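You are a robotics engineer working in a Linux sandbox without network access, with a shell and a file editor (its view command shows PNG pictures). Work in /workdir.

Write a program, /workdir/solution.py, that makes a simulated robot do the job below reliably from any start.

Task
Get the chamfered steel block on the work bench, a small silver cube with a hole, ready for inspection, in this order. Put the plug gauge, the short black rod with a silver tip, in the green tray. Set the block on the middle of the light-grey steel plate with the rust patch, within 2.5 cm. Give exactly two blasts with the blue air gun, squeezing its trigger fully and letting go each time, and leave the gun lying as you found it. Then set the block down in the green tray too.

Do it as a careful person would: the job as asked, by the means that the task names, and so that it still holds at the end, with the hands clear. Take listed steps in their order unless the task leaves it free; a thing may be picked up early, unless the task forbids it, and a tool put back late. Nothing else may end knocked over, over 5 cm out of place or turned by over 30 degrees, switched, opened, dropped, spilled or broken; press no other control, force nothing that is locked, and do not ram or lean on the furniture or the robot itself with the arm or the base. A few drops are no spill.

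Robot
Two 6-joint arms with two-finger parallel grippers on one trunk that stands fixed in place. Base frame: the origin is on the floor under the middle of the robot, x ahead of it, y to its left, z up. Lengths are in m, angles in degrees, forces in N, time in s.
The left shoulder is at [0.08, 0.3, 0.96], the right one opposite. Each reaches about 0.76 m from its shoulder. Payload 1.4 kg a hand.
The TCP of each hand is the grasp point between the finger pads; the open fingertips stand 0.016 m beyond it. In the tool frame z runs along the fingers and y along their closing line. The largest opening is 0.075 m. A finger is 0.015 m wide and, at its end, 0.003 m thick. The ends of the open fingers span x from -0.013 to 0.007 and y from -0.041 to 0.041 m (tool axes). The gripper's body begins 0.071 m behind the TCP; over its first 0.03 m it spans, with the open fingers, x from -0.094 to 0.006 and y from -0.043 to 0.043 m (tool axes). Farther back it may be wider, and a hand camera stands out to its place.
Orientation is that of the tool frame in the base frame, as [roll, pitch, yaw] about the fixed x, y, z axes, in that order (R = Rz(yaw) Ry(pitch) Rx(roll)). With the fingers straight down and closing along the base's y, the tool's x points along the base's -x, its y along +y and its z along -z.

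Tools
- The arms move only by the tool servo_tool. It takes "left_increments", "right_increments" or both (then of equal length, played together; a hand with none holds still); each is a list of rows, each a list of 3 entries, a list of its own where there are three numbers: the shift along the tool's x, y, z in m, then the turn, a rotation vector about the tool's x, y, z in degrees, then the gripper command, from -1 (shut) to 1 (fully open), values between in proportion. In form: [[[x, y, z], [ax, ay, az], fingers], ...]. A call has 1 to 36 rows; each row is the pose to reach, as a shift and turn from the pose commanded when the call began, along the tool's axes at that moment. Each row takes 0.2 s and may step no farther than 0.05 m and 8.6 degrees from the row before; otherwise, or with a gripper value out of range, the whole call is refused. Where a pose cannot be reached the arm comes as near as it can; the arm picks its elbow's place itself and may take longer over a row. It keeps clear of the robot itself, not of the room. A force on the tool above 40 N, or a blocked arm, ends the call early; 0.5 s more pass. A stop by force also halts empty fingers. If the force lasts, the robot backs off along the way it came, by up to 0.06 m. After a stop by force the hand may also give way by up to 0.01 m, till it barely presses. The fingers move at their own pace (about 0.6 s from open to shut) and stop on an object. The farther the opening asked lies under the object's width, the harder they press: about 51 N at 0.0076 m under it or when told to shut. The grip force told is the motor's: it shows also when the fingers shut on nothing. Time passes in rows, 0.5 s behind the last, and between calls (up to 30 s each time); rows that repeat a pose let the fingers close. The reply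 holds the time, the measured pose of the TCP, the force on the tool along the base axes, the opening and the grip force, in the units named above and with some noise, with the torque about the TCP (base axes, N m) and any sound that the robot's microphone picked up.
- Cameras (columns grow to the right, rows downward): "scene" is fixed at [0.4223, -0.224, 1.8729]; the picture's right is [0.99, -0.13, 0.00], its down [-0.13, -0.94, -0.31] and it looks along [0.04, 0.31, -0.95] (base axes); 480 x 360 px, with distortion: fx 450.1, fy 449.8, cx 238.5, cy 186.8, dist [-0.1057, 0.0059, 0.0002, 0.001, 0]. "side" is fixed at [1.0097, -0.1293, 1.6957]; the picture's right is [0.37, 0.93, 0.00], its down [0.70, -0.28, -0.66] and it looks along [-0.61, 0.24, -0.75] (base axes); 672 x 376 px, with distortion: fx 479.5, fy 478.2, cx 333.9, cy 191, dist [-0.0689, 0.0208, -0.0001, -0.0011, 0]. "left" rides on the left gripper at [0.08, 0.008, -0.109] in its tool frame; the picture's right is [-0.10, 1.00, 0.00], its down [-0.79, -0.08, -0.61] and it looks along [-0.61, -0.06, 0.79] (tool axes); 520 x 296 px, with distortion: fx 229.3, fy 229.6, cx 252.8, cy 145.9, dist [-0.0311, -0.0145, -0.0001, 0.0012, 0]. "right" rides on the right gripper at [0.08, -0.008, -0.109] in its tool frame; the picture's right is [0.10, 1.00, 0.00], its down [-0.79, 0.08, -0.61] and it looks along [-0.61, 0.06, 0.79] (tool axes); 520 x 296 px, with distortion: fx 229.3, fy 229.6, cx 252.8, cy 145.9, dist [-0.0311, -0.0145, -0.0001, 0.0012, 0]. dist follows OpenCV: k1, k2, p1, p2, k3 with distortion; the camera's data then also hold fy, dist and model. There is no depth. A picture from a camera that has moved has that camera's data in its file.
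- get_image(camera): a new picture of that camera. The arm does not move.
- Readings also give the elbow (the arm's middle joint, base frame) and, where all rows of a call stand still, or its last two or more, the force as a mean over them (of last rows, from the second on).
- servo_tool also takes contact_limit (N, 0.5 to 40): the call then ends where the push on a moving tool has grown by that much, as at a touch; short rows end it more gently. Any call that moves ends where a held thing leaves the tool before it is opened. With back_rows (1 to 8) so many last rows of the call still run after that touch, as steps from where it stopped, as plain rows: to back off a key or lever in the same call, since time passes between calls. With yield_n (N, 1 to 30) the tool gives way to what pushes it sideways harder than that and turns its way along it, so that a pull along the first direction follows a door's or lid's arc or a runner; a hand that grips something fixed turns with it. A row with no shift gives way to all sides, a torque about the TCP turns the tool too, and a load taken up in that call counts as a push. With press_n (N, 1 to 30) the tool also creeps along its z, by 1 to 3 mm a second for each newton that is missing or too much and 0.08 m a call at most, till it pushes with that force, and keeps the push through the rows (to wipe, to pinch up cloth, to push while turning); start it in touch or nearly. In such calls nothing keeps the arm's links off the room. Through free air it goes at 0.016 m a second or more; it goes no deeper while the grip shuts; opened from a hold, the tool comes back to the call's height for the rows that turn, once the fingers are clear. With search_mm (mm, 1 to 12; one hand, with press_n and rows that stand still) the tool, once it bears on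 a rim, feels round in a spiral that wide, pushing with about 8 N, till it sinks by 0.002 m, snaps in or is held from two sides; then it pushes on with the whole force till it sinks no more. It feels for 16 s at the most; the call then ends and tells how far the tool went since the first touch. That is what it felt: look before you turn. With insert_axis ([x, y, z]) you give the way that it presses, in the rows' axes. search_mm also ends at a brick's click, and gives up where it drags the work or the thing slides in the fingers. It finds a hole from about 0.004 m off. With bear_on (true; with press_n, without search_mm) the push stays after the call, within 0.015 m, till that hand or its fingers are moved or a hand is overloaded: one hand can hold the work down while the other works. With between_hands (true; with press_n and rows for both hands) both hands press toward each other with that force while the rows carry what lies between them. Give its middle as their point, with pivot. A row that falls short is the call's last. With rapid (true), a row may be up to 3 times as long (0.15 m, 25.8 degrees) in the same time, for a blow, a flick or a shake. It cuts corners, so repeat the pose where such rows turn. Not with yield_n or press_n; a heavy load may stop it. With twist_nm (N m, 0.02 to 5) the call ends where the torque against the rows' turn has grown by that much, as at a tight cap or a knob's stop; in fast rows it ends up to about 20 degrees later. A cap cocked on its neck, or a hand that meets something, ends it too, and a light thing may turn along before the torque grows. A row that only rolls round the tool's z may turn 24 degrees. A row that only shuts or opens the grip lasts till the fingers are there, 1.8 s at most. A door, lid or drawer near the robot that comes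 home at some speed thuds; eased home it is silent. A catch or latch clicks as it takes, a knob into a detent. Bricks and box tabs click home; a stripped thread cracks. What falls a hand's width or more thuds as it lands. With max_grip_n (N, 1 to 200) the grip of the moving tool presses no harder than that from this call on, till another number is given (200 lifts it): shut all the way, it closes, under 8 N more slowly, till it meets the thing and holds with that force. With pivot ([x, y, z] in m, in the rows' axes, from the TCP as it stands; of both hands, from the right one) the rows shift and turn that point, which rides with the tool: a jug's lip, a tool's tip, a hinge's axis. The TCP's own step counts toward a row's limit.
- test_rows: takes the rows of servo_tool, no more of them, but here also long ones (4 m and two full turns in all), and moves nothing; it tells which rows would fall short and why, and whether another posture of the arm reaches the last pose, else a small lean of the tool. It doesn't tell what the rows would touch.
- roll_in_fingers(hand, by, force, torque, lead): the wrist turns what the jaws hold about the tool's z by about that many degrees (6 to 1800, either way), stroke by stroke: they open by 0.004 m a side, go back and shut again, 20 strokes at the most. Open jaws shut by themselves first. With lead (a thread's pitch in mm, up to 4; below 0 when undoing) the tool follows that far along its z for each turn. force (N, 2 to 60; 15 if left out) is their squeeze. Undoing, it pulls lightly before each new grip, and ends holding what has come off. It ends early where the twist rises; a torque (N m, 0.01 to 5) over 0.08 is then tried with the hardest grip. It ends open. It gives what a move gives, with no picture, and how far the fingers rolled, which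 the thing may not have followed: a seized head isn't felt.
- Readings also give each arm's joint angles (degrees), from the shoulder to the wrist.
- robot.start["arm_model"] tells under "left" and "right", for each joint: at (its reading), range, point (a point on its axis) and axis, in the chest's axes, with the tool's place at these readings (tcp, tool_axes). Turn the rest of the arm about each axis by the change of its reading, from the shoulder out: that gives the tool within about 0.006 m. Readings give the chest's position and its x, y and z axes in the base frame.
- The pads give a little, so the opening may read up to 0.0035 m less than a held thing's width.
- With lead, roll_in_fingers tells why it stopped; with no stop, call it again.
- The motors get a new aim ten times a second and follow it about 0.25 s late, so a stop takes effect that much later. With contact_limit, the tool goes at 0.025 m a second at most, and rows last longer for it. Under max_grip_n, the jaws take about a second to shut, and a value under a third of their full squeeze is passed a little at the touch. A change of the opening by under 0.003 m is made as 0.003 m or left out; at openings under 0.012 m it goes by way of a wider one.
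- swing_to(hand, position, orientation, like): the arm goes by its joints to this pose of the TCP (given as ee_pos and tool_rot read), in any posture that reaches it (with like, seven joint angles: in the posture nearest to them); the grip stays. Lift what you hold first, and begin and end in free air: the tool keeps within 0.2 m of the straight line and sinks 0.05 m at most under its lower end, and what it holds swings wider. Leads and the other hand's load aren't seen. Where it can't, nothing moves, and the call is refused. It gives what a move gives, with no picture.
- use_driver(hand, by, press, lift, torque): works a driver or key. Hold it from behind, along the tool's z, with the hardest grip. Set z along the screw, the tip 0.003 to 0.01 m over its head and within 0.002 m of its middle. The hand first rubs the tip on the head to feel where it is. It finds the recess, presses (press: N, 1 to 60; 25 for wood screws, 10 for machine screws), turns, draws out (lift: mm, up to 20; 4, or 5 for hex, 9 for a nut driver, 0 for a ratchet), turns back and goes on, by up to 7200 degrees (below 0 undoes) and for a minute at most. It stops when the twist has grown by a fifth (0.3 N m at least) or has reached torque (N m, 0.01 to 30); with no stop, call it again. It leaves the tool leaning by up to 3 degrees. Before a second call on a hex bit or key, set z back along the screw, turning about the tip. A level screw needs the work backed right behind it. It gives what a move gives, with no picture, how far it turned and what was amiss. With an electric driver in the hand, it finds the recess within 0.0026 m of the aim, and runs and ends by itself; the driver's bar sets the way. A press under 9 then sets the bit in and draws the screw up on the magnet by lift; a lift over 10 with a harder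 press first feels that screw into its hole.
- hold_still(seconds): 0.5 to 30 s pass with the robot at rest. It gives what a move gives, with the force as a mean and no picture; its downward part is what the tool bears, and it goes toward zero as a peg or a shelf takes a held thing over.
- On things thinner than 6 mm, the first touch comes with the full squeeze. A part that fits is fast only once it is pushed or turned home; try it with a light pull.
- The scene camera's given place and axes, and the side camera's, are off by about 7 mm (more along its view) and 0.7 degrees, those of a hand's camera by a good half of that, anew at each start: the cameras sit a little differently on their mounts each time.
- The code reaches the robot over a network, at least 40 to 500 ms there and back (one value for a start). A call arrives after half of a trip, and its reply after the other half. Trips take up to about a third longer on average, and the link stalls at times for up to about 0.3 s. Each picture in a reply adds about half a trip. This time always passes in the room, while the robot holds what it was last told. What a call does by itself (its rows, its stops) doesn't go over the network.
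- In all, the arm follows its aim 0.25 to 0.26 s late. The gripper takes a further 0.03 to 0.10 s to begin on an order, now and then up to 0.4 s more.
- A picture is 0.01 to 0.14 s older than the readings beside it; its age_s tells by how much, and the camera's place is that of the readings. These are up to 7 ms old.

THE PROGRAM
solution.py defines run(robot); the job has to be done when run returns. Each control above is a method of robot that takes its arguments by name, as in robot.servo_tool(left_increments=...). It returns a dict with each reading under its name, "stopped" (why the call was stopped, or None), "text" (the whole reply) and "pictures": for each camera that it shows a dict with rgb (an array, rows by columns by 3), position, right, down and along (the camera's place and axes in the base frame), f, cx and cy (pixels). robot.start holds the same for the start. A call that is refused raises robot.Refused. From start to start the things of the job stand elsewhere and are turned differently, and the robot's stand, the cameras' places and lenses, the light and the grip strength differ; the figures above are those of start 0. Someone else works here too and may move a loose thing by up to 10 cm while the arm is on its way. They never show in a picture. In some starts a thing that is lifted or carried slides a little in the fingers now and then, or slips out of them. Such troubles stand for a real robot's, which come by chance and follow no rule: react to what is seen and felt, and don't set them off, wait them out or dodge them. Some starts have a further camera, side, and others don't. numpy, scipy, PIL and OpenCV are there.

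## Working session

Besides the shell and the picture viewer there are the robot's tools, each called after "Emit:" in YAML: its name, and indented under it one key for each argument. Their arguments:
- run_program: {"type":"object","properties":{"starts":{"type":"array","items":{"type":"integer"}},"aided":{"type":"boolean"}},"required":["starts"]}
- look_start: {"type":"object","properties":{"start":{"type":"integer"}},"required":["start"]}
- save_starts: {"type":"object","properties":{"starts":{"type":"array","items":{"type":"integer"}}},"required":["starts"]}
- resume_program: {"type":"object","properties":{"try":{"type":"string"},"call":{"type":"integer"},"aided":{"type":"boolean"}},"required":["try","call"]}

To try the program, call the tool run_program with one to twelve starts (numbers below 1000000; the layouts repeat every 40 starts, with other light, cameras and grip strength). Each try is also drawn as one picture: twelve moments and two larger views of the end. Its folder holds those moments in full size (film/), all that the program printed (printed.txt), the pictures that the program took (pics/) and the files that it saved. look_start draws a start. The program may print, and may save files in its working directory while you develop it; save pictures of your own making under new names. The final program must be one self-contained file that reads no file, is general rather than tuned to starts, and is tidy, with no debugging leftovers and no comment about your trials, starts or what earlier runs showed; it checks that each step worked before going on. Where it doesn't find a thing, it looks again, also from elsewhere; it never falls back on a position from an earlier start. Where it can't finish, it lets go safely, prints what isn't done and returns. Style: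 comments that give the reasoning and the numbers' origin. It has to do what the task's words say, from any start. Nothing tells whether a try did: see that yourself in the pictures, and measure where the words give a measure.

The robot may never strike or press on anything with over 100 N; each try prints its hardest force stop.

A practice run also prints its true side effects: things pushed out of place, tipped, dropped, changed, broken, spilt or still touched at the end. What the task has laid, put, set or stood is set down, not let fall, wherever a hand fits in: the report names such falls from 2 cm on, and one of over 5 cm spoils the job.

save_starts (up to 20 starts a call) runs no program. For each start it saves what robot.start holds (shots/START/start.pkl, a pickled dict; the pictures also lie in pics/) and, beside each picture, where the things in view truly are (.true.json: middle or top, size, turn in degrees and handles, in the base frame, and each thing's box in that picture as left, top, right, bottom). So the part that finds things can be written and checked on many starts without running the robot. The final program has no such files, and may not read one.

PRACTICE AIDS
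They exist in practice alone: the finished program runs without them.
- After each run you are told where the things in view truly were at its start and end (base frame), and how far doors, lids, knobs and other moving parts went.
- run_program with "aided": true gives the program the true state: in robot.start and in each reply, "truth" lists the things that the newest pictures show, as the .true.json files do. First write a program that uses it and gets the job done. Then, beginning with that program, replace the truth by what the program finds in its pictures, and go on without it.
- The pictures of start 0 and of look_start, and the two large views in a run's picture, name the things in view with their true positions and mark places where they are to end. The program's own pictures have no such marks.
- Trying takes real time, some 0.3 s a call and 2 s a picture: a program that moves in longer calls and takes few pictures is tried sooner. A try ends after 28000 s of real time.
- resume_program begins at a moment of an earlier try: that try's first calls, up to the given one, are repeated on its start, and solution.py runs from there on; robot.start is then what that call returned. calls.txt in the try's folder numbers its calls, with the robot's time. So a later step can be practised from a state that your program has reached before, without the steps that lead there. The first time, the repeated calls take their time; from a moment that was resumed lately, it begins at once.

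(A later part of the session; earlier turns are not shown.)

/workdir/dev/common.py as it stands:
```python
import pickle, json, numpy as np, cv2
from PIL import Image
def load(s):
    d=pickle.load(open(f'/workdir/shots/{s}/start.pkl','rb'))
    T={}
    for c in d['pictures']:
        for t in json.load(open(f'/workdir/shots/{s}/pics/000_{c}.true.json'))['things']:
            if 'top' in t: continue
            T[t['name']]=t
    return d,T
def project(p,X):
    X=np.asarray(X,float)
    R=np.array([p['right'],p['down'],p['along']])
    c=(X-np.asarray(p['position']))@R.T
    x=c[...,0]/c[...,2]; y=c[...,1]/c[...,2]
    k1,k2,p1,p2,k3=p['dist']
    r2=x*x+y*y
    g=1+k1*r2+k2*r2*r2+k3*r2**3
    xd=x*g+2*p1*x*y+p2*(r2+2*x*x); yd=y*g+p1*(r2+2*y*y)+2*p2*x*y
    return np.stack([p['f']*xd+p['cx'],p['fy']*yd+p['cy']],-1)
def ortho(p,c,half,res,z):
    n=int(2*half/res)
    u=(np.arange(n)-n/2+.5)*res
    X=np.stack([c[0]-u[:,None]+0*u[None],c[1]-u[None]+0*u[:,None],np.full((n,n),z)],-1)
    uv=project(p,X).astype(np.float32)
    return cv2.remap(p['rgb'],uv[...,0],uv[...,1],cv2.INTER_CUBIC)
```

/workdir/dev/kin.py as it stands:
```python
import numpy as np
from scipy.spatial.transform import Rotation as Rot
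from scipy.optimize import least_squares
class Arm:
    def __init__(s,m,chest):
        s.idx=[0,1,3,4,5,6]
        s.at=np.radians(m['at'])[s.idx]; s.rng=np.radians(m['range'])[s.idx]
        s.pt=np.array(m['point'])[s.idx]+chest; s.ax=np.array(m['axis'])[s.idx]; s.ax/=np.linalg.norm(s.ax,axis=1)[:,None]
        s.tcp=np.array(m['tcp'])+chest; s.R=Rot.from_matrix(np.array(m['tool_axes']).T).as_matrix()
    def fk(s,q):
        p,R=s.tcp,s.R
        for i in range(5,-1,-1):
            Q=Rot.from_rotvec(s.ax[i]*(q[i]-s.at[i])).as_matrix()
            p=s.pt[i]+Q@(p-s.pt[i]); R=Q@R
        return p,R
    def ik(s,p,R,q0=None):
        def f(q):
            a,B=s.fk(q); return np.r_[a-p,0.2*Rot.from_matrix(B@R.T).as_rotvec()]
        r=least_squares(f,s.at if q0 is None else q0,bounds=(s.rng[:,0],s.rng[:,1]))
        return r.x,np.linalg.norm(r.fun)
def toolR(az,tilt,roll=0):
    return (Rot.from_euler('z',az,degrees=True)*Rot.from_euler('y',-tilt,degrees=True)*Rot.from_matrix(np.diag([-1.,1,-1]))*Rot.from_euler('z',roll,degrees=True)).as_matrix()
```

View /workdir/start0/pics/000_scene.png

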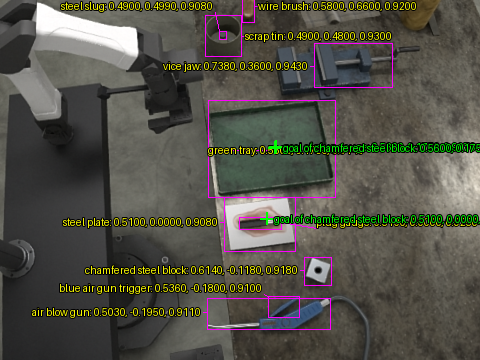

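```bash
cd /workdir; cat dev/survey.txt | cut -c1-260; python3 -c "
import pickle,pprint
d=pickle.load(open('shots/0/start.pkl','rb'))
pprint.pprint(d['arm_model'],width=200)
print([k for k in d]); print(d['text'][:1500])
"; cat shots/0/pics/000_scene.true.json | head -c 3500
```

```text
0 ['scene', 'right', 'left', 'side'] [ 0.4223 -0.224   1.8729] (360, 480, 3) 450.1 [0.3033, 0.2998, 0.8902] [0.3068, -0.302, 0.8845] [-0.0002, -0.0, 0.96]
     plug gauge [0.51, 0.0, 0.925] 180.0 [0.09, 0.016, 0.018]
     green tray [0.56, 0.175, 0.914] -180.0 [0.26, 0.2, 0.028]
     chamfered steel block [0.614, -0.118, 0.918] -118.0 [0.042, 0.042, 0.036]
     steel plate [0.51, 0.0, 0.908] -90.0 [0.1, 0.14, 0.016]
     air blow gun [0.503, -0.195, 0.911] -4.0 [0.256, 0.057, 0.022]
     {'name': 'blue air gun trigger', 'centre': [0.536, -0.18, 0.91], 'handles': [[0.549, -0.17, 0.91]], 'moves': 'turns', 'axis': [0.0, 0.0, -1.0], 'pivot': [0.502, -0.197, 0.91], 'now': -0.0, 'shut_open': [0.0, 14.0], 'box': [203, 289, 230, 316]}
     [('scrap tin', [0.49, 0.48, 0.93]), ('steel slug', [0.49, 0.499, 0.908]), ('wire brush', [0.58, 0.66, 0.92]), ('vice jaw', [0.738, 0.36, 0.943])]
1 ['scene', 'right', 'left', 'side'] [ 0.6479 -0.1671  1.9021] (360, 480, 3) 450.1 [0.3026, 0.3004, 0.8913] [0.3052, -0.2995, 0.8845] [-0.0001, -0.0001, 0.9599]
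     plug gauge [0.51, 0.0, 0.925] 180.0 [0.09, 0.016, 0.018]
     green tray [0.603, 0.192, 0.914] -10.0 [0.26, 0.2, 0.028]
     chamfered steel block [0.673, -0.093, 0.918] 134.0 [0.042, 0.042, 0.036]
     steel plate [0.51, 0.0, 0.908] -90.0 [0.1, 0.14, 0.016]
     air blow gun [0.503, -0.195, 0.911] -4.0 [0.256, 0.057, 0.022]
     {'name': 'blue air gun trigger', 'centre': [0.536, -0.18, 0.91], 'handles': [[0.549, -0.17, 0.91]], 'moves': 'turns', 'axis': [0.0, 0.0, -1.0], 'pivot': [0.502, -0.197, 0.91], 'now': -0.0, 'shut_open': [0.0, 14.0], 'box': [286, 124, 311, 140]}
     [('steel slug', [0.49, 0.499, 0.908]), ('scrap tin', [0.49, 0.48, 0.93]), ('wire brush', [0.58, 0.66, 0.92]), ('vice jaw', [0.738, 0.36, 0.943])]
2 ['scene', 'right', 'left', 'side'] [0.2521 0.002  1.8839] (360, 480, 3) 450.1 [0.3986, 0.3006, 0.8851] [0.3978, -0.301, 0.8846] [0.0, 0.0002, 0.9602]
     plug gauge [0.56, 0.0, 0.925] 180.0 [0.09, 0.016, 0.018]
     green tray [0.647, 0.18, 0.914] 174.0 [0.26, 0.2, 0.028]
     chamfered steel block [0.524, -0.105, 0.918] -21.0 [0.042, 0.042, 0.036]
     steel plate [0.56, 0.0, 0.908] -90.0 [0.1, 0.14, 0.016]
     air blow gun [0.553, -0.195, 0.911] -4.0 [0.256, 0.057, 0.022]
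     {'name': 'blue air gun trigger', 'centre': [0.586, -0.18, 0.91], 'handles': [[0.599, -0.17, 0.91]], 'moves': 'turns', 'axis': [0.0, 0.0, -1.0], 'pivot': [0.552, -0.197, 0.91], 'now': -0.0, 'shut_open': [0.0, 14.0], 'box': [210, 232, 223, 260]}
     [('steel slug', [0.54, 0.499, 0.908]), ('scrap tin', [0.54, 0.48, 0.93]), ('vice jaw', [0.788, 0.36, 0.943]), ('wire brush', [0.63, 0.66, 0.92])]
3 ['scene', 'right', 'left', 'side'] [0.2043 0.1252 1.8506] (360, 480, 3) 364.5 [0.3068, 0.3006, 0.8854] [0.3079, -0.3, 0.8848] [0.0, -0.0001, 0.96]
     plug gauge [0.51, -0.05, 0.925] 180.0 [0.09, 0.016, 0.018]
     green tray [0.56, 0.125, 0.914] -180.0 [0.26, 0.2, 0.028]
     chamfered steel block [0.664, -0.168, 0.918] -132.0 [0.042, 0.042, 0.036]
     steel plate [0.51, -0.05, 0.908] -90.0 [0.1, 0.14, 0.016]
     air blow gun [0.503, -0.245, 0.911] -4.0 [0.256, 0.057, 0.022]
     {'name': 'blue air gun trigger', 'centre': [0.536, -0.23, 0.91], 'handles': [[0.549, -0.22, 0.91]], 'moves': 'turns', 'axis': [0.0, 0.0, -1.0], 'pivot': [0.502, -0.247, 0.91], 'now': -0.0, 'shut_open': [0.0, 14.0], 'box': [241, 178, 252, 202]}
     [('steel slug', [0.509, 0.43, 0.908]), ('scrap tin', [0.49, 0.43, 0.93]), ('wire brush', [0.58, 0.61, 0.92]), ('vice jaw', [0.738, 0.31, 0.943])]
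4 ['scene', 'right', 'left', 'side'] [0.4191 0.2799 1.9652] (360, 480, 3) 450.1 [0.3941, 0.3031, 0.8881] [0.3053, -0.3006, 0.8842] [-0.0002, -0.0001, 0.9602]
     plug gauge [0.608, 0.099, 0.925] 135.0 [0.09, 0.016, 0.018]
     green tray [0.793, 0.163, 0.914] 134.0 [0.26, 0.2, 0.028]
     chamfered steel block [0.654, -0.132, 0.918] 149.0 [0.042, 0.042, 0.036]
     steel plate [0.608, 0.099, 0.908] -135.0 [0.1, 0.14, 0.016]
     air blow gun [0.465, -0.033, 0.911] -49.0 [0.256, 0.057, 0.022]
     {'name': 'blue air gun trigger', 'centre': [0.499, -0.046, 0.91], 'handles': [[0.516, -0.049, 0.91]], 'moves': 'turns', 'axis': [0.0, 0.0, -1.0], 'pivot': [0.463, -0.034, 0.91], 'now': -0.0, 'shut_open': [0.0, 14.0], 'box': [318, 222, 342, 227]}
     []
5 ['scene', 'right', 'left', 'side'] [0.7496 0.2332 1.8653] (360, 480, 3) 420.5 [0.397, 0.3024, 0.8854] [0.3067, -0.2981, 0.8846] [-0.0, 0.0002, 0.9601]
     plug gauge [0.56, -0.05, 0.925] 180.0 [0.09, 0.016, 0.018]
     green tray [0.61, 0.125, 0.914] -180.0 [0.26, 0.2, 0.028]
     chamfered steel block [0.676, -0.159, 0.918] 173.0 [0.042, 0.042, 0.036]
     steel plate [0.56, -0.05, 0.908] -90.0 [0.1, 0.14, 0.016]
     air blow gun [0.553, -0.245, 0.911] -4.0 [0.256, 0.057, 0.022]
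     {'name': 'blue air gun trigger', 'centre': [0.586, -0.23, 0.91], 'handles': [[0.599, -0.22, 0.91]], 'moves': 'turns', 'axis': [0.0, 0.0, -1.0], 'pivot': [0.552, -0.247, 0.91], 'now': -0.0, 'shut_open': [0.0, 14.0], 'box': [262, 195, 266, 216]}
     [('steel slug', [0.559, 0.43, 0.908]), ('scrap tin', [0.54, 0.43, 0.93]), ('wire brush', [0.63, 0.61, 0.92]), ('vice jaw', [0.788, 0.31, 0.943])]
6 ['scene', 'right', 'left', 'side'] [ 0.3764 -0.1953  1.8825] (360, 480, 3) 450.1 [0.3025, 0.2989, 0.891] [0.3072, -0.3028, 0.8846] [0.0001, 0.0, 0.9601]
     plug gauge [0.51, -0.05, 0.925] 180.0 [0.09, 0.016, 0.018]
     green tray [0.581, 0.146, 0.914] -14.0 [0.26, 0.2, 0.028]
     chamfered steel block [0.661, -0.151, 0.918] -111.0 [0.042, 0.042, 0.036]
     steel plate [0.51, -0.05, 0.908] -90.0 [0.1, 0.14, 0.016]
     air blow gun [0.503, -0.245, 0.911] -4.0 [0.256, 0.057, 0.022]
     {'name': 'blue air gun trigger', 'centre': [0.536, -0.23, 0.91], 'handles': [[0.549, -0.22, 0.91]], 'moves': 'turns', 'axis': [0.0, 0.0, -1.0], 'pivot': [0.502, -0.247, 0.91], 'now': -0.0, 'shut_open': [0.0, 14.0], 'box': [235, 163, 246, 185]}
     [('steel slug', [0.509, 0.43, 0.908]), ('scrap tin', [0.49, 0.43, 0.93]), ('wire brush', [0.58, 0.61, 0.92]), ('vice jaw', [0.738, 0.31, 0.943])]
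7 ['scene', 'right', 'left', 'side'] [0.6707 0.0488 1.9027] (360, 480, 3) 450.1 [0.3032, 0.3004, 0.8887] [0.3061, -0.2983, 0.8847] [-0.0001, 0.0, 0.9599]
     plug gauge [0.51, -0.05, 0.925] 180.0 [0.09, 0.016, 0.018]
     green tray [0.573, 0.156, 0.914] -24.0 [0.26, 0.2, 0.028]
     chamfered steel block [0.682, -0.147, 0.918] 116.0 [0.042, 0.042, 0.036]
     steel plate [0.51, -0.05, 0.908] -90.0 [0.1, 0.14, 0.016]
     air blow gun [0.503, -0.245, 0.911] -4.0 [0.256, 0.057, 0.022]
     {'name': 'blue air gun trigger', 'centre': [0.536, -0.23, 0.91], 'handles': [[0.549, -0.22, 0.91]], 'moves': 'turns', 'axis': [0.0, 0.0, -1.0], 'pivot': [0.502, -0.247, 0.91], 'now': -0.0, 'shut_open': [0.0, 14.0], 'box': [171, 267, 195, 294]}
     [('steel slug', [0.509, 0.43, 0.908]), ('scrap tin', [0.49, 0.43, 0.93]), ('wire brush', [0.58, 0.61, 0.92]), ('vice jaw', [0.738, 0.31, 0.943])]
8 ['scene', 'right', 'left', 'side'] [0.2286 0.1838 1.8548] (360, 480, 3) 363.9 [0.3074, 0.3021, 0.8853] [0.3976, -0.3006, 0.8845] [0.0001, 0.0001, 0.96]
     plug gauge [0.56, 0.0, 0.925] 180.0 [0.09, 0.016, 0.018]
     green tray [0.596, 0.174, 0.914] -177.0 [0.26, 0.2, 0.028]
     chamfered steel block [0.71, -0.092, 0.918] 15.0 [0.042, 0.042, 0.036]
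     steel plate [0.56, 0.0, 0.908] -90.0 [0.1, 0.14, 0.016]
     air blow gun [0.553, -0.195, 0.911] -4.0 [0.256, 0.057, 0.022]
     {'name': 'blue air gun trigger', 'centre': [0.586, -0.18, 0.91], 'handles': [[0.599, -0.17, 0.91]], 'moves': 'turns', 'axis': [0.0, 0.0, -1.0], 'pivot': [0.552, -0.197, 0.91], 'now': -0.0, 'shut_open': [0.0, 14.0], 'box': [254, 138, 276, 158]}
     [('steel slug', [0.559, 0.48, 0.908]), ('scrap tin', [0.54, 0.48, 0.93])]
9 ['scene', 'right', 'left', 'side'] [0.4564 0.2208 1.8844] (360, 480, 3) 450.1 [0.3067, 0.3002, 0.8845] [0.305, -0.3003, 0.8842] [0.0001, -0.0001, 0.9601]
     plug gauge [0.51, 0.0, 0.925] 180.0 [0.09, 0.016, 0.018]
     green tray [0.601, 0.185, 0.914] -1.0 [0.26, 0.2, 0.028]
     chamfered steel block [0.52, -0.102, 0.918] -102.0 [0.042, 0.042, 0.036]
     steel plate [0.51, 0.0, 0.908] -90.0 [0.1, 0.14, 0.016]
     air blow gun [0.503, -0.195, 0.911] -4.0 [0.256, 0.057, 0.022]
     {'name': 'blue air gun trigger', 'centre': [0.536, -0.18, 0.91], 'handles': [[0.549, -0.17, 0.91]], 'moves': 'turns', 'axis': [0.0, 0.0, -1.0], 'pivot': [0.502, -0.197, 0.91], 'now': -0.0, 'shut_open': [0.0, 14.0], 'box': [396, 236, 411, 256]}
     [('scrap tin', [0.49, 0.48, 0.93]), ('wire brush', [0.58, 0.66, 0.92]), ('vice jaw', [0.738, 0.36, 0.943])]
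10 ['scene', 'right', 'left', 'side'] [0.4688 0.308  1.8673] (360, 480, 3) 436.5 [0.3948, 0.3024, 0.888] [0.3984, -0.303, 0.8846] [0.0, 0.0, 0.9599]
     plug gauge [0.61, 0.0, 0.925] 180.0 [0.09, 0.016, 0.018]
     green tray [0.64, 0.204, 0.914] -11.0 [0.26, 0.2, 0.028]
     chamfered steel block [0.807, -0.112, 0.918] -129.0 [0.042, 0.042, 0.036]
     steel plate [0.61, 0.0, 0.908] -90.0 [0.1, 0.14, 0.016]
     air blow gun [0.603, -0.195, 0.911] -4.0 [0.256, 0.057, 0.022]
     {'name': 'blue air gun trigger', 'centre': [0.636, -0.18, 0.91], 'handles': [[0.649, -0.17, 0.91]], 'moves': 'turns', 'axis': [0.0, 0.0, -1.0], 'pivot': [0.602, -0.197, 0.91], 'now': -0.0, 'shut_open': [0.0, 14.0], 'box': [227, 268, 258, 290]}
     [('scrap tin', [0.59, 0.48, 0.93]), ('wire brush', [0.68, 0.66, 0.92])]
11 ['scene', 'right', 'left', 'side'] [ 0.3066 -0.0477  1.8647] (360, 480, 3) 441.6 [0.3978, 0.2992, 0.8849] [0.3994, -0.3005, 0.8847] [0.0001, 0.0001, 0.9599]
     plug gauge [0.56, 0.0, 0.925] 180.0 [0.09, 0.016, 0.018]
     green tray [0.61, 0.175, 0.914] -180.0 [0.26, 0.2, 0.028]
     chamfered steel block [0.552, -0.113, 0.918] -13.0 [0.042, 0.042, 0.036]
     steel plate [0.56, 0.0, 0.908] -90.0 [0.1, 0.14, 0.016]
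     air blow gun [0.553, -0.195, 0.911] -4.0 [0.256, 0.057, 0.022]
     {'name': 'blue air gun trigger', 'centre': [0.586, -0.18, 0.91], 'handles': [[0.599, -0.17, 0.91]], 'moves': 'turns', 'axis': [0.0, 0.0, -1.0], 'pivot': [0.552, -0.197, 0.91], 'now': -0.0, 'shut_open': [0.0, 14.0], 'box': [336, 327, 379, 338]}
     [('scrap tin', [0.54, 0.48, 0.93]), ('steel slug', [0.54, 0.499, 0.908]), ('vice jaw', [0.788, 0.36, 0.943]), ('wire brush', [0.63, 0.66, 0.92])]
12 ['scene', 'right', 'left', 'side'] [0.5136 0.034  1.9049] (360, 480, 3) 450.1 [0.3982, 0.3015, 0.8854] [0.3978, -0.3005, 0.8844] [-0.0001, 0.0001, 0.9601]
     plug gauge [0.61, 0.0, 0.925] 180.0 [0.09, 0.016, 0.018]
     green tray [0.66, 0.175, 0.914] -180.0 [0.26, 0.2, 0.028]
     chamfered steel block [0.597, -0.103, 0.918] 107.0 [0.042, 0.042, 0.036]
     steel plate [0.61, 0.0, 0.908] -90.0 [0.1, 0.14, 0.016]
     air blow gun [0.603, -0.195, 0.911] -4.0 [0.256, 0.057, 0.022]
     {'name': 'blue air gun trigger', 'centre': [0.636, -0.18, 0.91], 'handles': [[0.649, -0.17, 0.91]], 'moves': 'turns', 'axis': [0.0, 0.0, -1.0], 'pivot': [0.602, -0.197, 0.91], 'now': -0.0, 'shut_open': [0.0, 14.0], 'box': [413, 223, 424, 243]}
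     [('steel slug', [0.59, 0.461, 0.908]), ('scrap tin', [0.59, 0.48, 0.93]), ('wire brush', [0.68, 0.66, 0.92]), ('vice jaw', [0.838, 0.36, 0.943])]
13 ['scene', 'right', 'left', 'side'] [0.3337 0.2666 1.8548] (360, 480, 3) 437.4 [0.3078, 0.299, 0.8854] [0.3067, -0.3002, 0.8845] [0.0001, 0.0, 0.9598]
     plug gauge [0.51, 0.0, 0.925] 180.0 [0.09, 0.016, 0.018]
     green tray [0.554, 0.2, 0.914] -180.0 [0.26, 0.2, 0.028]
     chamfered steel block [0.611, -0.121, 0.918] -59.0 [0.042, 0.042, 0.036]
     steel plate [0.51, 0.0, 0.908] -90.0 [0.1, 0.14, 0.016]
     air blow gun [0.503, -0.195, 0.911] -4.0 [0.256, 0.057, 0.022]
     {'name': 'blue air gun trigger', 'centre': [0.536, -0.18, 0.91], 'handles': [[0.549, -0.17, 0.91]], 'moves': 'turns', 'axis': [0.0, 0.0, -1.0], 'pivot': [0.502, -0.197, 0.91], 'now': -0.0, 'shut_open': [0.0, 14.0], 'box': [222, 316, 263, 336]}
     [('scrap tin', [0.49, 0.48, 0.93]), ('wire brush', [0.58, 0.66, 0.92]), ('vice jaw', [0.738, 0.36, 0.943])]
14 ['scene', 'right', 'left', 'side'] [ 0.5006 -0.2274  1.8727] (360, 480, 3) 433.1 [0.3055, 0.3001, 0.8844] [0.3971, -0.3023, 0.8846] [0.0002, 0.0001, 0.9602]
     plug gauge [0.56, 0.0, 0.925] 180.0 [0.09, 0.016, 0.018]
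     green tray [0.558, 0.217, 0.914] -84.0 [0.26, 0.2, 0.028]
     chamfered steel block [0.705, -0.117, 0.918] 29.0 [0.042, 0.042, 0.036]
     steel plate [0.56, 0.0, 0.908] -90.0 [0.1, 0.14, 0.016]
     air blow gun [0.553, -0.195, 0.911] -4.0 [0.256, 0.057, 0.022]
     {'name': 'blue air gun trigger', 'centre': [0.586, -0.18, 0.91], 'handles': [[0.599, -0.17, 0.91]], 'moves': 'turns', 'axis': [0.0, 0.0, -1.0], 'pivot': [0.552, -0.197, 0.91], 'now': -0.0, 'shut_open': [0.0, 14.0], 'box': [372, 157, 396, 165]}
     [('steel slug', [0.559, 0.48, 0.908]), ('scrap tin', [0.54, 0.48, 0.93])]
15 ['scene', 'right', 'left', 'side'] [0.5402 0.3174 1.9357] (360, 480, 3) 450.1 [0.3995, 0.2988, 0.8852] [0.3979, -0.3028, 0.8844] [-0.0001, 0.0003, 0.96]
     plug gauge [0.56, 0.1, 0.925] 180.0 [0.09, 0.016, 0.018]
     green tray [0.641, 0.3, 0.914] 167.0 [0.26, 0.2, 0.028]
     chamfered steel block [0.733, 0.08, 0.918] 147.0 [0.042, 0.042, 0.036]
     steel plate [0.56, 0.1, 0.908] -90.0 [0.1, 0.14, 0.016]
     air blow gun [0.553, -0.095, 0.911] -4.0 [0.256, 0.057, 0.022]
     {'name': 'blue air gun trigger', 'centre': [0.586, -0.08, 0.91], 'handles': [[0.599, -0.07, 0.91]], 'moves': 'turns', 'axis': [0.0, 0.0, -1.0], 'pivot': [0.552, -0.097, 0.91], 'now': -0.0, 'shut_open': [0.0, 14.0], 'box': [372, 220, 388, 236]}
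     [('scrap tin', [0.54, 0.58, 0.93]), ('vice jaw', [0.788, 0.46, 0.943])]
16 ['scene', 'right', 'left', 'side'] [0.1795 0.0915 1.8468] (360, 480, 3) 450.1 [0.3053, 0.3012, 0.885] [0.307, -0.3024, 0.8847] [0.0, -0.0002, 0.96]
     plug gauge [0.51, 0.0, 0.925] 180.0 [0.09, 0.016, 0.018]
     green tray [0.56, 0.175, 0.914] -180.0 [0.26, 0.2, 0.028]
     chamfered steel block [0.529, -0.115, 0.918] -5.0 [0.042, 0.042, 0.036]
     steel plate [0.51, 0.0, 0.908] -90.0 [0.1, 0.14, 0.016]
     air blow gun [0.503, -0.195, 0.911] -4.0 [0.256, 0.057, 0.022]
     {'name': 'blue air gun trigger', 'centre': [0.536, -0.18, 0.91], 'handles': [[0.549, -0.17, 0.91]], 'moves': 'turns', 'axis': [0.0, 0.0, -1.0], 'pivot': [0.502, -0.197, 0.91], 'now': -0.0, 'shut_open': [0.0, 14.0], 'box': [265, 322, 310, 334]}
     [('steel slug', [0.509, 0.48, 0.908]), ('scrap tin', [0.49, 0.48, 0.93]), ('wire brush', [0.58, 0.66, 0.92]), ('vice jaw', [0.738, 0.36, 0.943])]
17 ['scene', 'right', 'left', 'side'] [0.8052 0.2223 1.8642] (360, 480, 3) 392.1 [0.3974, 0.297, 0.8853] [0.3983, -0.2972, 0.8844] [-0.0002, -0.0001, 0.9601]
     plug gauge [0.61, 0.05, 0.925] 180.0 [0.09, 0.016, 0.018]
     green tray [0.633, 0.25, 0.914] -1.0 [0.26, 0.2, 0.028]
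     chamfered steel block [0.739, -0.059, 0.918] -78.0 [0.042, 0.042, 0.036]
     steel plate [0.61, 0.05, 0.908] -90.0 [0.1, 0.14, 0.016]
< truncated lines 142-224 >
...48, 0.93]), ('wire brush', [0.68, 0.66, 0.92]), ('vice jaw', [0.838, 0.36, 0.943])]
28 ['scene', 'right', 'left', 'side'] [0.2496 0.0958 1.8676] (360, 480, 3) 450.1 [0.3061, 0.3002, 0.885] [0.3065, -0.2979, 0.8844] [-0.0001, 0.0001, 0.9599]
     plug gauge [0.51, -0.05, 0.925] 180.0 [0.09, 0.016, 0.018]
     green tray [0.551, 0.125, 0.914] 4.0 [0.26, 0.2, 0.028]
     chamfered steel block [0.627, -0.045, 0.918] 44.0 [0.042, 0.042, 0.036]
     steel plate [0.51, -0.05, 0.908] -90.0 [0.1, 0.14, 0.016]
     air blow gun [0.503, -0.245, 0.911] -4.0 [0.256, 0.057, 0.022]
     {'name': 'blue air gun trigger', 'centre': [0.536, -0.23, 0.91], 'handles': [[0.549, -0.22, 0.91]], 'moves': 'turns', 'axis': [0.0, 0.0, -1.0], 'pivot': [0.502, -0.247, 0.91], 'now': -0.0, 'shut_open': [0.0, 14.0], 'box': [192, 319, 232, 339]}
     [('steel slug', [0.509, 0.43, 0.908]), ('scrap tin', [0.49, 0.43, 0.93]), ('wire brush', [0.58, 0.61, 0.92]), ('vice jaw', [0.738, 0.31, 0.943])]
29 ['scene', 'right', 'left', 'side'] [ 0.549  -0.2132  1.8999] (360, 480, 3) 450.1 [0.3975, 0.3002, 0.8858] [0.3985, -0.2975, 0.8842] [-0.0001, -0.0002, 0.9599]
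     plug gauge [0.61, 0.0, 0.925] 180.0 [0.09, 0.016, 0.018]
     green tray [0.647, 0.209, 0.914] -23.0 [0.26, 0.2, 0.028]
     chamfered steel block [0.798, -0.074, 0.918] -151.0 [0.042, 0.042, 0.036]
     steel plate [0.61, 0.0, 0.908] -90.0 [0.1, 0.14, 0.016]
     air blow gun [0.603, -0.195, 0.911] -4.0 [0.256, 0.057, 0.022]
     {'name': 'blue air gun trigger', 'centre': [0.636, -0.18, 0.91], 'handles': [[0.649, -0.17, 0.91]], 'moves': 'turns', 'axis': [0.0, 0.0, -1.0], 'pivot': [0.602, -0.197, 0.91], 'now': -0.0, 'shut_open': [0.0, 14.0], 'box': [271, 118, 292, 136]}
     [('steel slug', [0.609, 0.48, 0.908]), ('scrap tin', [0.59, 0.48, 0.93]), ('wire brush', [0.68, 0.66, 0.92]), ('vice jaw', [0.838, 0.36, 0.943])]
30 ['scene', 'right', 'left', 'side'] [0.507  0.1692 1.8819] (360, 480, 3) 450.1 [0.3969, 0.2992, 0.8843] [0.3936, -0.3006, 0.8842] [-0.0, -0.0, 0.9602]
     plug gauge [0.56, 0.0, 0.925] 180.0 [0.09, 0.016, 0.018]
     green tray [0.61, 0.175, 0.914] -180.0 [0.26, 0.2, 0.028]
     chamfered steel block [0.766, -0.102, 0.918] -145.0 [0.042, 0.042, 0.036]
     steel plate [0.56, 0.0, 0.908] -90.0 [0.1, 0.14, 0.016]
     air blow gun [0.553, -0.195, 0.911] -4.0 [0.256, 0.057, 0.022]
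     {'name': 'blue air gun trigger', 'centre': [0.586, -0.18, 0.91], 'handles': [[0.599, -0.17, 0.91]], 'moves': 'turns', 'axis': [0.0, 0.0, -1.0], 'pivot': [0.552, -0.197, 0.91], 'now': -0.0, 'shut_open': [0.0, 14.0], 'box': [210, 228, 226, 256]}
     [('scrap tin', [0.54, 0.48, 0.93]), ('vice jaw', [0.788, 0.36, 0.943]), ('wire brush', [0.63, 0.66, 0.92])]
31 ['scene', 'right', 'left', 'side'] [ 0.7058 -0.2046  1.8673] (360, 480, 3) 423.0 [0.3971, 0.3026, 0.8859] [0.397, -0.3003, 0.885] [-0.0, -0.0002, 0.9599]
     plug gauge [0.61, 0.0, 0.925] 180.0 [0.09, 0.016, 0.018]
     green tray [0.636, 0.19, 0.914] 177.0 [0.26, 0.2, 0.028]
     chamfered steel block [0.651, -0.123, 0.918] 166.0 [0.042, 0.042, 0.036]
     steel plate [0.61, 0.0, 0.908] -90.0 [0.1, 0.14, 0.016]
     air blow gun [0.603, -0.195, 0.911] -4.0 [0.256, 0.057, 0.022]
     {'name': 'blue air gun trigger', 'centre': [0.636, -0.18, 0.91], 'handles': [[0.649, -0.17, 0.91]], 'moves': 'turns', 'axis': [0.0, 0.0, -1.0], 'pivot': [0.602, -0.197, 0.91], 'now': -0.0, 'shut_open': [0.0, 14.0], 'box': [209, 225, 219, 257]}
     [('steel slug', [0.59, 0.499, 0.908]), ('scrap tin', [0.59, 0.48, 0.93]), ('wire brush', [0.68, 0.66, 0.92]), ('vice jaw', [0.838, 0.36, 0.943])]
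32 ['scene', 'right', 'left', 'side'] [0.4679 0.0042 1.9222] (360, 480, 3) 450.1 [0.3978, 0.3006, 0.886] [0.3976, -0.2974, 0.8844] [0.0, 0.0, 0.9599]
     plug gauge [0.56, 0.05, 0.925] 180.0 [0.09, 0.016, 0.018]
     green tray [0.615, 0.234, 0.914] 0.0 [0.26, 0.2, 0.028]
     chamfered steel block [0.679, -0.071, 0.918] 37.0 [0.042, 0.042, 0.036]
     steel plate [0.56, 0.05, 0.908] -90.0 [0.1, 0.14, 0.016]
     air blow gun [0.553, -0.145, 0.911] -4.0 [0.256, 0.057, 0.022]
     {'name': 'blue air gun trigger', 'centre': [0.586, -0.13, 0.91], 'handles': [[0.599, -0.12, 0.91]], 'moves': 'turns', 'axis': [0.0, 0.0, -1.0], 'pivot': [0.552, -0.147, 0.91], 'now': -0.0, 'shut_open': [0.0, 14.0], 'box': [375, 233, 394, 252]}
     [('steel slug', [0.54, 0.549, 0.908]), ('scrap tin', [0.54, 0.53, 0.93]), ('vice jaw', [0.788, 0.41, 0.943]), ('wire brush', [0.63, 0.71, 0.92])]
33 ['scene', 'right', 'left', 'side'] [ 0.5345 -0.1773  1.8884] (360, 480, 3) 420.5 [0.3053, 0.3016, 0.8875] [0.3085, -0.3025, 0.8852] [-0.0, -0.0001, 0.96]
     plug gauge [0.51, -0.05, 0.925] 180.0 [0.09, 0.016, 0.018]
     green tray [0.557, 0.155, 0.914] -3.0 [0.26, 0.2, 0.028]
     chamfered steel block [0.677, -0.096, 0.918] -170.0 [0.042, 0.042, 0.036]
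     steel plate [0.51, -0.05, 0.908] -90.0 [0.1, 0.14, 0.016]
     air blow gun [0.503, -0.245, 0.911] -4.0 [0.256, 0.057, 0.022]
     {'name': 'blue air gun trigger', 'centre': [0.536, -0.23, 0.91], 'handles': [[0.549, -0.22, 0.91]], 'moves': 'turns', 'axis': [0.0, 0.0, -1.0], 'pivot': [0.502, -0.247, 0.91], 'now': -0.0, 'shut_open': [0.0, 14.0], 'box': [189, 268, 209, 297]}
     [('steel slug', [0.509, 0.43, 0.908]), ('scrap tin', [0.49, 0.43, 0.93]), ('wire brush', [0.58, 0.61, 0.92]), ('vice jaw', [0.738, 0.31, 0.943])]
34 ['scene', 'right', 'left', 'side'] [ 3.2270e-01 -1.2000e-03  1.9056e+00] (360, 480, 3) 450.1 [0.3981, 0.2999, 0.8852] [0.3054, -0.2981, 0.8846] [0.0001, 0.0001, 0.96]
     plug gauge [0.56, -0.05, 0.925] -180.0 [0.09, 0.016, 0.018]
     green tray [0.61, 0.142, 0.914] 8.0 [0.26, 0.2, 0.028]
     chamfered steel block [0.678, -0.107, 0.918] -17.0 [0.042, 0.042, 0.036]
     steel plate [0.56, -0.05, 0.908] -90.0 [0.1, 0.14, 0.016]
     air blow gun [0.553, -0.245, 0.911] -4.0 [0.256, 0.057, 0.022]
     {'name': 'blue air gun trigger', 'centre': [0.586, -0.23, 0.91], 'handles': [[0.599, -0.22, 0.91]], 'moves': 'turns', 'axis': [0.0, 0.0, -1.0], 'pivot': [0.552, -0.247, 0.91], 'now': -0.0, 'shut_open': [0.0, 14.0], 'box': [280, 116, 308, 132]}
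     [('steel slug', [0.559, 0.43, 0.908]), ('scrap tin', [0.54, 0.43, 0.93]), ('wire brush', [0.63, 0.61, 0.92]), ('vice jaw', [0.788, 0.31, 0.943])]
35 ['scene', 'right', 'left', 'side'] [ 0.6713 -0.219   1.8906] (360, 480, 3) 417.5 [0.3982, 0.2972, 0.8854] [0.3057, -0.3006, 0.8846] [0.0, -0.0, 0.9599]
     plug gauge [0.56, -0.05, 0.925] 180.0 [0.09, 0.016, 0.018]
     green tray [0.6, 0.152, 0.914] -16.0 [0.26, 0.2, 0.028]
     chamfered steel block [0.702, -0.126, 0.918] 4.0 [0.042, 0.042, 0.036]
     steel plate [0.56, -0.05, 0.908] -90.0 [0.1, 0.14, 0.016]
     air blow gun [0.553, -0.245, 0.911] -4.0 [0.256, 0.057, 0.022]
     {'name': 'blue air gun trigger', 'centre': [0.586, -0.23, 0.91], 'handles': [[0.599, -0.22, 0.91]], 'moves': 'turns', 'axis': [0.0, 0.0, -1.0], 'pivot': [0.552, -0.247, 0.91], 'now': -0.0, 'shut_open': [0.0, 14.0], 'box': [264, 273, 291, 286]}
     [('steel slug', [0.54, 0.449, 0.908]), ('scrap tin', [0.54, 0.43, 0.93]), ('wire brush', [0.63, 0.61, 0.92]), ('vice jaw', [0.788, 0.31, 0.943])]
36 ['scene', 'right', 'left', 'side'] [0.2862 0.0439 1.903 ] (360, 480, 3) 429.8 [0.3058, 0.3001, 0.885] [0.3064, -0.3017, 0.8843] [-0.0002, 0.0001, 0.96]
     plug gauge [0.51, 0.05, 0.925] 180.0 [0.09, 0.016, 0.018]
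     green tray [0.583, 0.233, 0.914] -179.0 [0.26, 0.2, 0.028]
     chamfered steel block [0.715, -0.068, 0.918] 160.0 [0.042, 0.042, 0.036]
     steel plate [0.51, 0.05, 0.908] -90.0 [0.1, 0.14, 0.016]
     air blow gun [0.503, -0.145, 0.911] -4.0 [0.256, 0.057, 0.022]
     {'name': 'blue air gun trigger', 'centre': [0.536, -0.13, 0.91], 'handles': [[0.549, -0.12, 0.91]], 'moves': 'turns', 'axis': [0.0, 0.0, -1.0], 'pivot': [0.502, -0.147, 0.91], 'now': -0.0, 'shut_open': [0.0, 14.0], 'box': [260, 190, 264, 218]}
     [('steel slug', [0.49, 0.549, 0.908]), ('scrap tin', [0.49, 0.53, 0.93])]
37 ['scene', 'right', 'left', 'side'] [0.223  0.0086 1.8951] (360, 480, 3) 450.1 [0.3055, 0.3006, 0.8853] [0.4006, -0.3003, 0.8861] [-0.0, -0.0001, 0.9601]
     plug gauge [0.56, 0.1, 0.925] 180.0 [0.09, 0.016, 0.018]
     green tray [0.606, 0.279, 0.914] -7.0 [0.26, 0.2, 0.028]
     chamfered steel block [0.718, 0.108, 0.918] -173.0 [0.042, 0.042, 0.036]
     steel plate [0.56, 0.1, 0.908] -90.0 [0.1, 0.14, 0.016]
     air blow gun [0.553, -0.095, 0.911] -4.0 [0.256, 0.057, 0.022]
     {'name': 'blue air gun trigger', 'centre': [0.586, -0.08, 0.91], 'handles': [[0.599, -0.07, 0.91]], 'moves': 'turns', 'axis': [0.0, 0.0, -1.0], 'pivot': [0.552, -0.097, 0.91], 'now': -0.0, 'shut_open': [0.0, 14.0], 'box': [241, 191, 247, 216]}
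     [('steel slug', [0.54, 0.599, 0.908]), ('scrap tin', [0.54, 0.58, 0.93])]
38 ['scene', 'right', 'left', 'side'] [0.68   0.0265 1.9453] (360, 480, 3) 364.8 [0.3059, 0.3024, 0.8841] [0.3951, -0.2994, 0.8842] [0.0, 0.0001, 0.9599]
     plug gauge [0.56, 0.05, 0.925] 180.0 [0.09, 0.016, 0.018]
     green tray [0.552, 0.332, 0.914] 96.0 [0.26, 0.2, 0.028]
     chamfered steel block [0.724, -0.149, 0.918] -85.0 [0.042, 0.042, 0.036]
     steel plate [0.56, 0.05, 0.908] -90.0 [0.1, 0.14, 0.016]
     air blow gun [0.552, -0.145, 0.911] -1.0 [0.256, 0.057, 0.022]
     {'name': 'blue air gun trigger', 'centre': [0.584, -0.129, 0.91], 'handles': [[0.597, -0.118, 0.91]], 'moves': 'turns', 'axis': [0.0, 0.0, -1.0], 'pivot': [0.551, -0.148, 0.91], 'now': -0.0, 'shut_open': [0.0, 14.0], 'box': [409, 302, 423, 335]}
     [('steel slug', [0.559, 0.53, 0.908]), ('scrap tin', [0.54, 0.53, 0.93])]
39 ['scene', 'right', 'left', 'side'] [ 0.2394 -0.0461  1.8692] (360, 480, 3) 450.1 [0.3964, 0.3001, 0.8865] [0.3996, -0.2996, 0.8856] [0.0, -0.0, 0.9601]
     plug gauge [0.56, 0.05, 0.925] 180.0 [0.09, 0.016, 0.018]
     green tray [0.61, 0.225, 0.914] -180.0 [0.26, 0.2, 0.028]
     chamfered steel block [0.693, 0.009, 0.918] 133.0 [0.042, 0.042, 0.036]
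     steel plate [0.56, 0.05, 0.908] -90.0 [0.1, 0.14, 0.016]
     air blow gun [0.553, -0.145, 0.911] -4.0 [0.256, 0.057, 0.022]
     {'name': 'blue air gun trigger', 'centre': [0.586, -0.13, 0.91], 'handles': [[0.599, -0.12, 0.91]], 'moves': 'turns', 'axis': [0.0, 0.0, -1.0], 'pivot': [0.552, -0.147, 0.91], 'now': -0.0, 'shut_open': [0.0, 14.0], 'box': [241, 176, 252, 200]}
     [('steel slug', [0.54, 0.549, 0.908]), ('scrap tin', [0.54, 0.53, 0.93]), ('vice jaw', [0.788, 0.41, 0.943]), ('wire brush', [0.63, 0.71, 0.92])]
{'left': {'at': [-0.21, 7.31, 0.0, 117.73, 55.26, 89.55, -0.21],
          'axis': [[0.0, 0.0, -1.0], [-0.0037, 1.0, 0.0], [0.0, 0.0, 0.0], [-0.0037, 1.0, 0.0], [-0.0037, 1.0, 0.0], [1.0, 0.0037, -0.0052], [0.0051, 0.0078, 1.0]],
          'point': [[0.06, 0.3, -0.0409], [0.08, 0.3, 0.0], [0.08, 0.3, 0.0], [0.1136, 0.3002, 0.2619], [0.3486, 0.301, 0.1703], [0.3878, 0.3012, 0.0961], [0.3481, 0.3008, 0.061]],
          'range': [[-148.0, 173.0], [-88.0, 118.0], [0.0, 0.0], [2.0, 175.0], [-88.0, 88.0], [2.0, 178.0], [-118.0, 118.0]],
          'slides': [False, False, False, False, False, False, False],
          'tcp': [0.3034, 0.2998, -0.0698],
          'tool_axes': [[-1.0, -0.0001, 0.0051], [-0.0001, 1.0, -0.0078], [-0.0051, -0.0078, -1.0]]},
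 'right': {'at': [-0.33, 7.89, 0.0, 118.33, 53.44, 90.13, -0.23],
           'axis': [[0.0, 0.0, 1.0], [0.0057, 1.0, 0.0], [0.0, 0.0, 0.0], [0.0057, 1.0, 0.0], [0.0057, 1.0, 0.0], [-1.0, 0.0057, -0.0059], [0.0059, -0.0024, -1.0]],
           'point': [[0.06, -0.3, -0.0409], [0.08, -0.3001, 0.0], [0.08, -0.3001, 0.0], [0.1163, -0.3003, 0.2615], [0.3494, -0.3016, 0.1651], [0.3893, -0.3019, 0.0914], [0.35, -0.3017, 0.0558]],
           'range': [[-148.0, 173.0], [-88.0, 118.0], [0.0, 0.0], [2.0, 175.0], [-88.0, 88.0], [2.0, 178.0], [-118.0, 118.0]],
           'slides': [False, False, False, False, False, False, False],
           'tcp': [0.3068, -0.302, -0.0754],
           'tool_axes': [[-1.0, 0.0018, -0.0059], [0.0018, 1.0, -0.0024], [0.0059, -0.0024, -1.0]]}}
['stopped', 'text', 't', 'left_ee_pos', 'left_tool_rot', 'left_wrist_force', 'left_moment', 'left_opening', 'left_grip_force', 'left_joint angles', 'left_elbow', 'right_ee_pos', 'right_tool_rot', 'right_wrist_force', 'right_moment', 'right_opening', 'right_grip_force', 'right_joint angles', 'right_elbow', 'chest position', 'chest axes', 'pictures', 'arm_model']
t: 0.0
left_ee_pos: [0.3033, 0.2998, 0.8902]
left_tool_rot: [-179.6, -0.3, 180.0]
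left_wrist_force: [0.7, 0.7, -0.5]
left_moment: [-0.02, 0.01, -0.01]
left_opening: 0.075
left_grip_force: 0.0
left_joint angles: [-0.2, 7.3, 0.0, 117.7, 55.3, 89.6, -0.2]
left_elbow: [0.1142, 0.2999, 1.222]
right_ee_pos: [0.3068, -0.302, 0.8845]
right_tool_rot: [-179.9, 0.3, 179.9]
right_wrist_force: [-0.1, -0.6, 1.0]
right_moment: [-0.01, -0.02, -0.01]
right_opening: 0.075
right_grip_force: 0.1
right_joint angles: [-0.3, 7.9, 0.0, 118.3, 53.4, 90.1, -0.2]
right_elbow: [0.1159, -0.3, 1.221]
chest position: [-0.0002, -0.0, 0.96]
chest axes: [[1.0, 0.0, 0.0], [0.0, 1.0, 0.0], [0.0, 0.0, 1.0]]
{"time_s": 0.0, "things": [{"name": "plug gauge", "centre": [0.51, 0.0, 0.925], "size": [0.09, 0.016, 0.018], "yaw": 180.0, "tilt": 0, "foot_top_z": [0.916, 0.934], "box": [239, 217, 281, 229]}, {"name": "green tray", "centre": [0.56, 0.175, 0.914], "size": [0.26, 0.2, 0.028], "yaw": -180.0, "tilt": 0, "foot_top_z": [0.9, 0.928], "box": [208, 100, 335, 197]}, {"name": "chamfered steel block", "centre": [0.614, -0.118, 0.918], "size": [0.042, 0.042, 0.036], "yaw": -118.0, "tilt": 0, "foot_top_z": [0.9, 0.936], "box": [304, 257, 331, 285]}, {"name": "steel plate", "centre": [0.51, 0.0, 0.908], "size": [0.1, 0.14, 0.016], "yaw": -90.0, "tilt": 0, "foot_top_z": [0.9, 0.916], "box": [224, 197, 295, 251]}, {"name": "blue air gun trigger", "centre": [0.536, -0.18, 0.91], "handles": [[0.549, -0.17, 0.91]], "moves": "turns", "axis": [0.0, 0.0, -1.0], "pivot": [0.502, -0.197, 0.91], "now": -0.0, "shut_open": [0.0, 14.0], "box": [268, 296, 299, 317]}, {"name": "green tray", "top": [0.56, 0.175, 0.902], "size": [0.24, 0.18], "yaw": 179.0}, {"name": "air blow gun", "centre": [0.503, -0.195, 0.911], "size": [0.256, 0.057, 0.022], "yaw": -4.0, "tilt": 0, "foot_top_z": [0.9, 0.922], "box": [207, 298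, 330, 329]}, {"name": "scrap tin", "centre": [0.49, 0.48, 0.93], "size": [0.086, 0.084, 0.06], "yaw": -180.0, "tilt": 0, "foot_top_z": [0.9, 0.96], "box": [205, 15, 241, 56]}, {"name": "steel slug", "centre": [0.49, 0.499, 0.908], "size": [0.018, 0.018, 0.008], "yaw": -180.0, "tilt": 0, "foot_top_z": [0.904, 0.912], "box": [219, 31, 226, 39]}, {"name": "wire brush", "centre": [0.58, 0.66, 0.92], "size": [0.266, 0.03, 0.04], "yaw": -100.0, "tilt": 0, "foot_top_z": [0.9, 0.94], "handles": [[0.593, 0.735, 0.933]], "box": [242, -7, 254, 22]}, {"name": "vice jaw", "centre": [0.738, 0.36, 0.943], "moves": "slides", "axis": [-1.0, 0.0, 0.0], "now": 0.0, "shut_open": [-0.03, 0.052], "box": [314, 43, 392, 87]}]}
```

```bash
cd /workdir; cat dev/tab.py; cat dev/f4.py; cat dev/r3.py
```

```text
import pickle, json, numpy as np
for s in range(40):
    d=pickle.load(open(f'shots/{s}/start.pkl','rb'))
    T={}
    for c in d['pictures']:
        for t in json.load(open(f'shots/{s}/pics/000_{c}.true.json'))['things']:
            if 'top' in t: continue
            T[t['name']]=t
    def f(n):
        t=T.get(n)
        return 'None' if t is None else f"{t['centre'][0]:.3f},{t['centre'][1]:.3f},{t.get('yaw'):.0f}"
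    print(s,len(d['pictures']),'gauge',f('plug gauge'),'plate',f('steel plate'),'blk',f('chamfered steel block'),'gun',f('air blow gun'),'tray',f('green tray'),T['steel plate']['centre'][2], d['left_ee_pos'][0],d['right_ee_pos'][0])
import pickle,numpy as np,cv2
from scipy.optimize import least_squares
from reg import *
np.set_printoptions(suppress=True,linewidth=200)
ALL=pickle.load(open('fing.pkl','rb'))
keys=sorted({(s,h) for s,h,f,X in ALL}); Z=np.array([-66,-58,-52,-46,-38,-30,-22,-15,-8,0,7,14])
def f(z):
    Y=z[:2*len(Z)].reshape(2,-1); M=z[2*len(Z):].reshape(-1,3); r=[M.ravel()/4*.3,(Y[0]-Y[1])[4:]*3]
    for s,h,k,X in ALL:
        m=M[keys.index((s,h))]; sd=(-1 if k==0 else 1)*(1 if h=='right' else -1)
        P=X*1000+m*[1,sd,1]; P=P[X[:,2]>-.062]
        r+=[(P[:,0]-7)*(P[:,2]>-45)*.5,P[:,1]-np.interp(P[:,2],Z,Y[k])]
    return np.concatenate(r)
z=least_squares(f,np.r_[np.tile(np.interp(Z,[-55,-15,14],[23,7,2]),2),np.zeros(3*len(keys))],loss='cauchy',f_scale=.5).x
print(z[:24].reshape(2,-1).round(1)); M=z[24:].reshape(-1,3)
for k,m in zip(keys,M): print(k,m.round(1),[round((X[:,2].max()*1000+m[2]),1) for s,h,f_,X in ALL if (s,h)==k and len(X)])
print(M.mean(0),M.std(0))
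from reg import *
from kin import *
from common import load
import pickle,sys,time
np.set_printoptions(suppress=True,linewidth=200)
for s in (0,29):
  L=pickle.load(open(f'/workdir/runs/005_start{s}/log.pkl','rb'))
  P=[(c,p,r) for r in L for c,p in r['pictures'].items()]
  sc=View(P[0][1]); d,T=load(s)
  edge=T['steel plate']['centre'][0]-.075
  def hide(X): cv2.fillConvexPoly(sc.mask,cv2.convexHull(sc.project(X).astype(np.int32)),0)
  hide([[edge,y,.9] for y in np.linspace(-.7,.9,9)]+[[-.2,y,.9] for y in (-.7,.9)])
  for n in ['steel plate','chamfered steel block','air blow gun','green tray']:
    t=T[n]; R=Rot.from_euler('z',t['yaw'],degrees=True).as_matrix()
    hide([t['centre']+R@(np.array([a,b,c])*(np.array(t['size'])/2+[.012,.012,0])) for a in(-1,1) for b in(-1,1) for c in(-1,1)])
  for h in ('right','left'):
    A=Arm(d['arm_model'][h],np.array(d['chest position'])); M=[]
    for c,p,r in P[2:]:
        if c!=h: continue
        v=View(p); v.mask=finger_mask(c); o=register(v,sc,rays(v))
        if o is None or o[0]<40: continue
        q=np.radians(r['at'][h+'_joint angles'])[A.idx]; tp=np.array(r['at'][h+'_ee_pos']); tR=Rot.from_euler('xyz',r['at'][h+'_tool_rot'],degrees=True).as_matrix()
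        a,B=A.fk(q)
        M.append((q,v.pos,v.R,tR.T@(o[2]-tp),tR.T@o[3],(a-tp)*1000,Rot.from_matrix(B@tR.T).as_rotvec(degrees=True)))
    print(s,h,'mount',(np.array([m[3] for m in M])*1000).round(1)[:4].tolist(),'fk-read',np.abs([m[5] for m in M]).max(0).round(1),np.abs([m[6] for m in M]).max(0).round(2), p['cx'],p['cy'])
    mp=np.median([m[3] for m in M],0); mR=M[0][4]
    def f(z,raw=False):
        E=[]
        for q,cp,cR,*_ in M:
            a,B=A.fk(q+z[:6]); c=a+B@(mp+z[9:12])+z[6:9]; C=B@Rot.from_rotvec(z[12:15]).as_matrix()@mR
            E.append(np.r_[(c-cp)*1000,Rot.from_matrix(C@cR.T).as_rotvec(degrees=True)])
        E=np.array(E)
        return E if raw else np.r_[(E/[1.5,1.5,1.5,.3,.3,.3]).ravel(),z/([.05]*6+[.012]*3+[.004]*3+[.007]*3)]
    z=least_squares(f,np.zeros(15),loss='soft_l1').x
    print(np.degrees(z[:6]).round(1),(z[6:12]*1000).round(1),np.degrees(z[12:]).round(1)); print(f(z,True).round(1).T)
```

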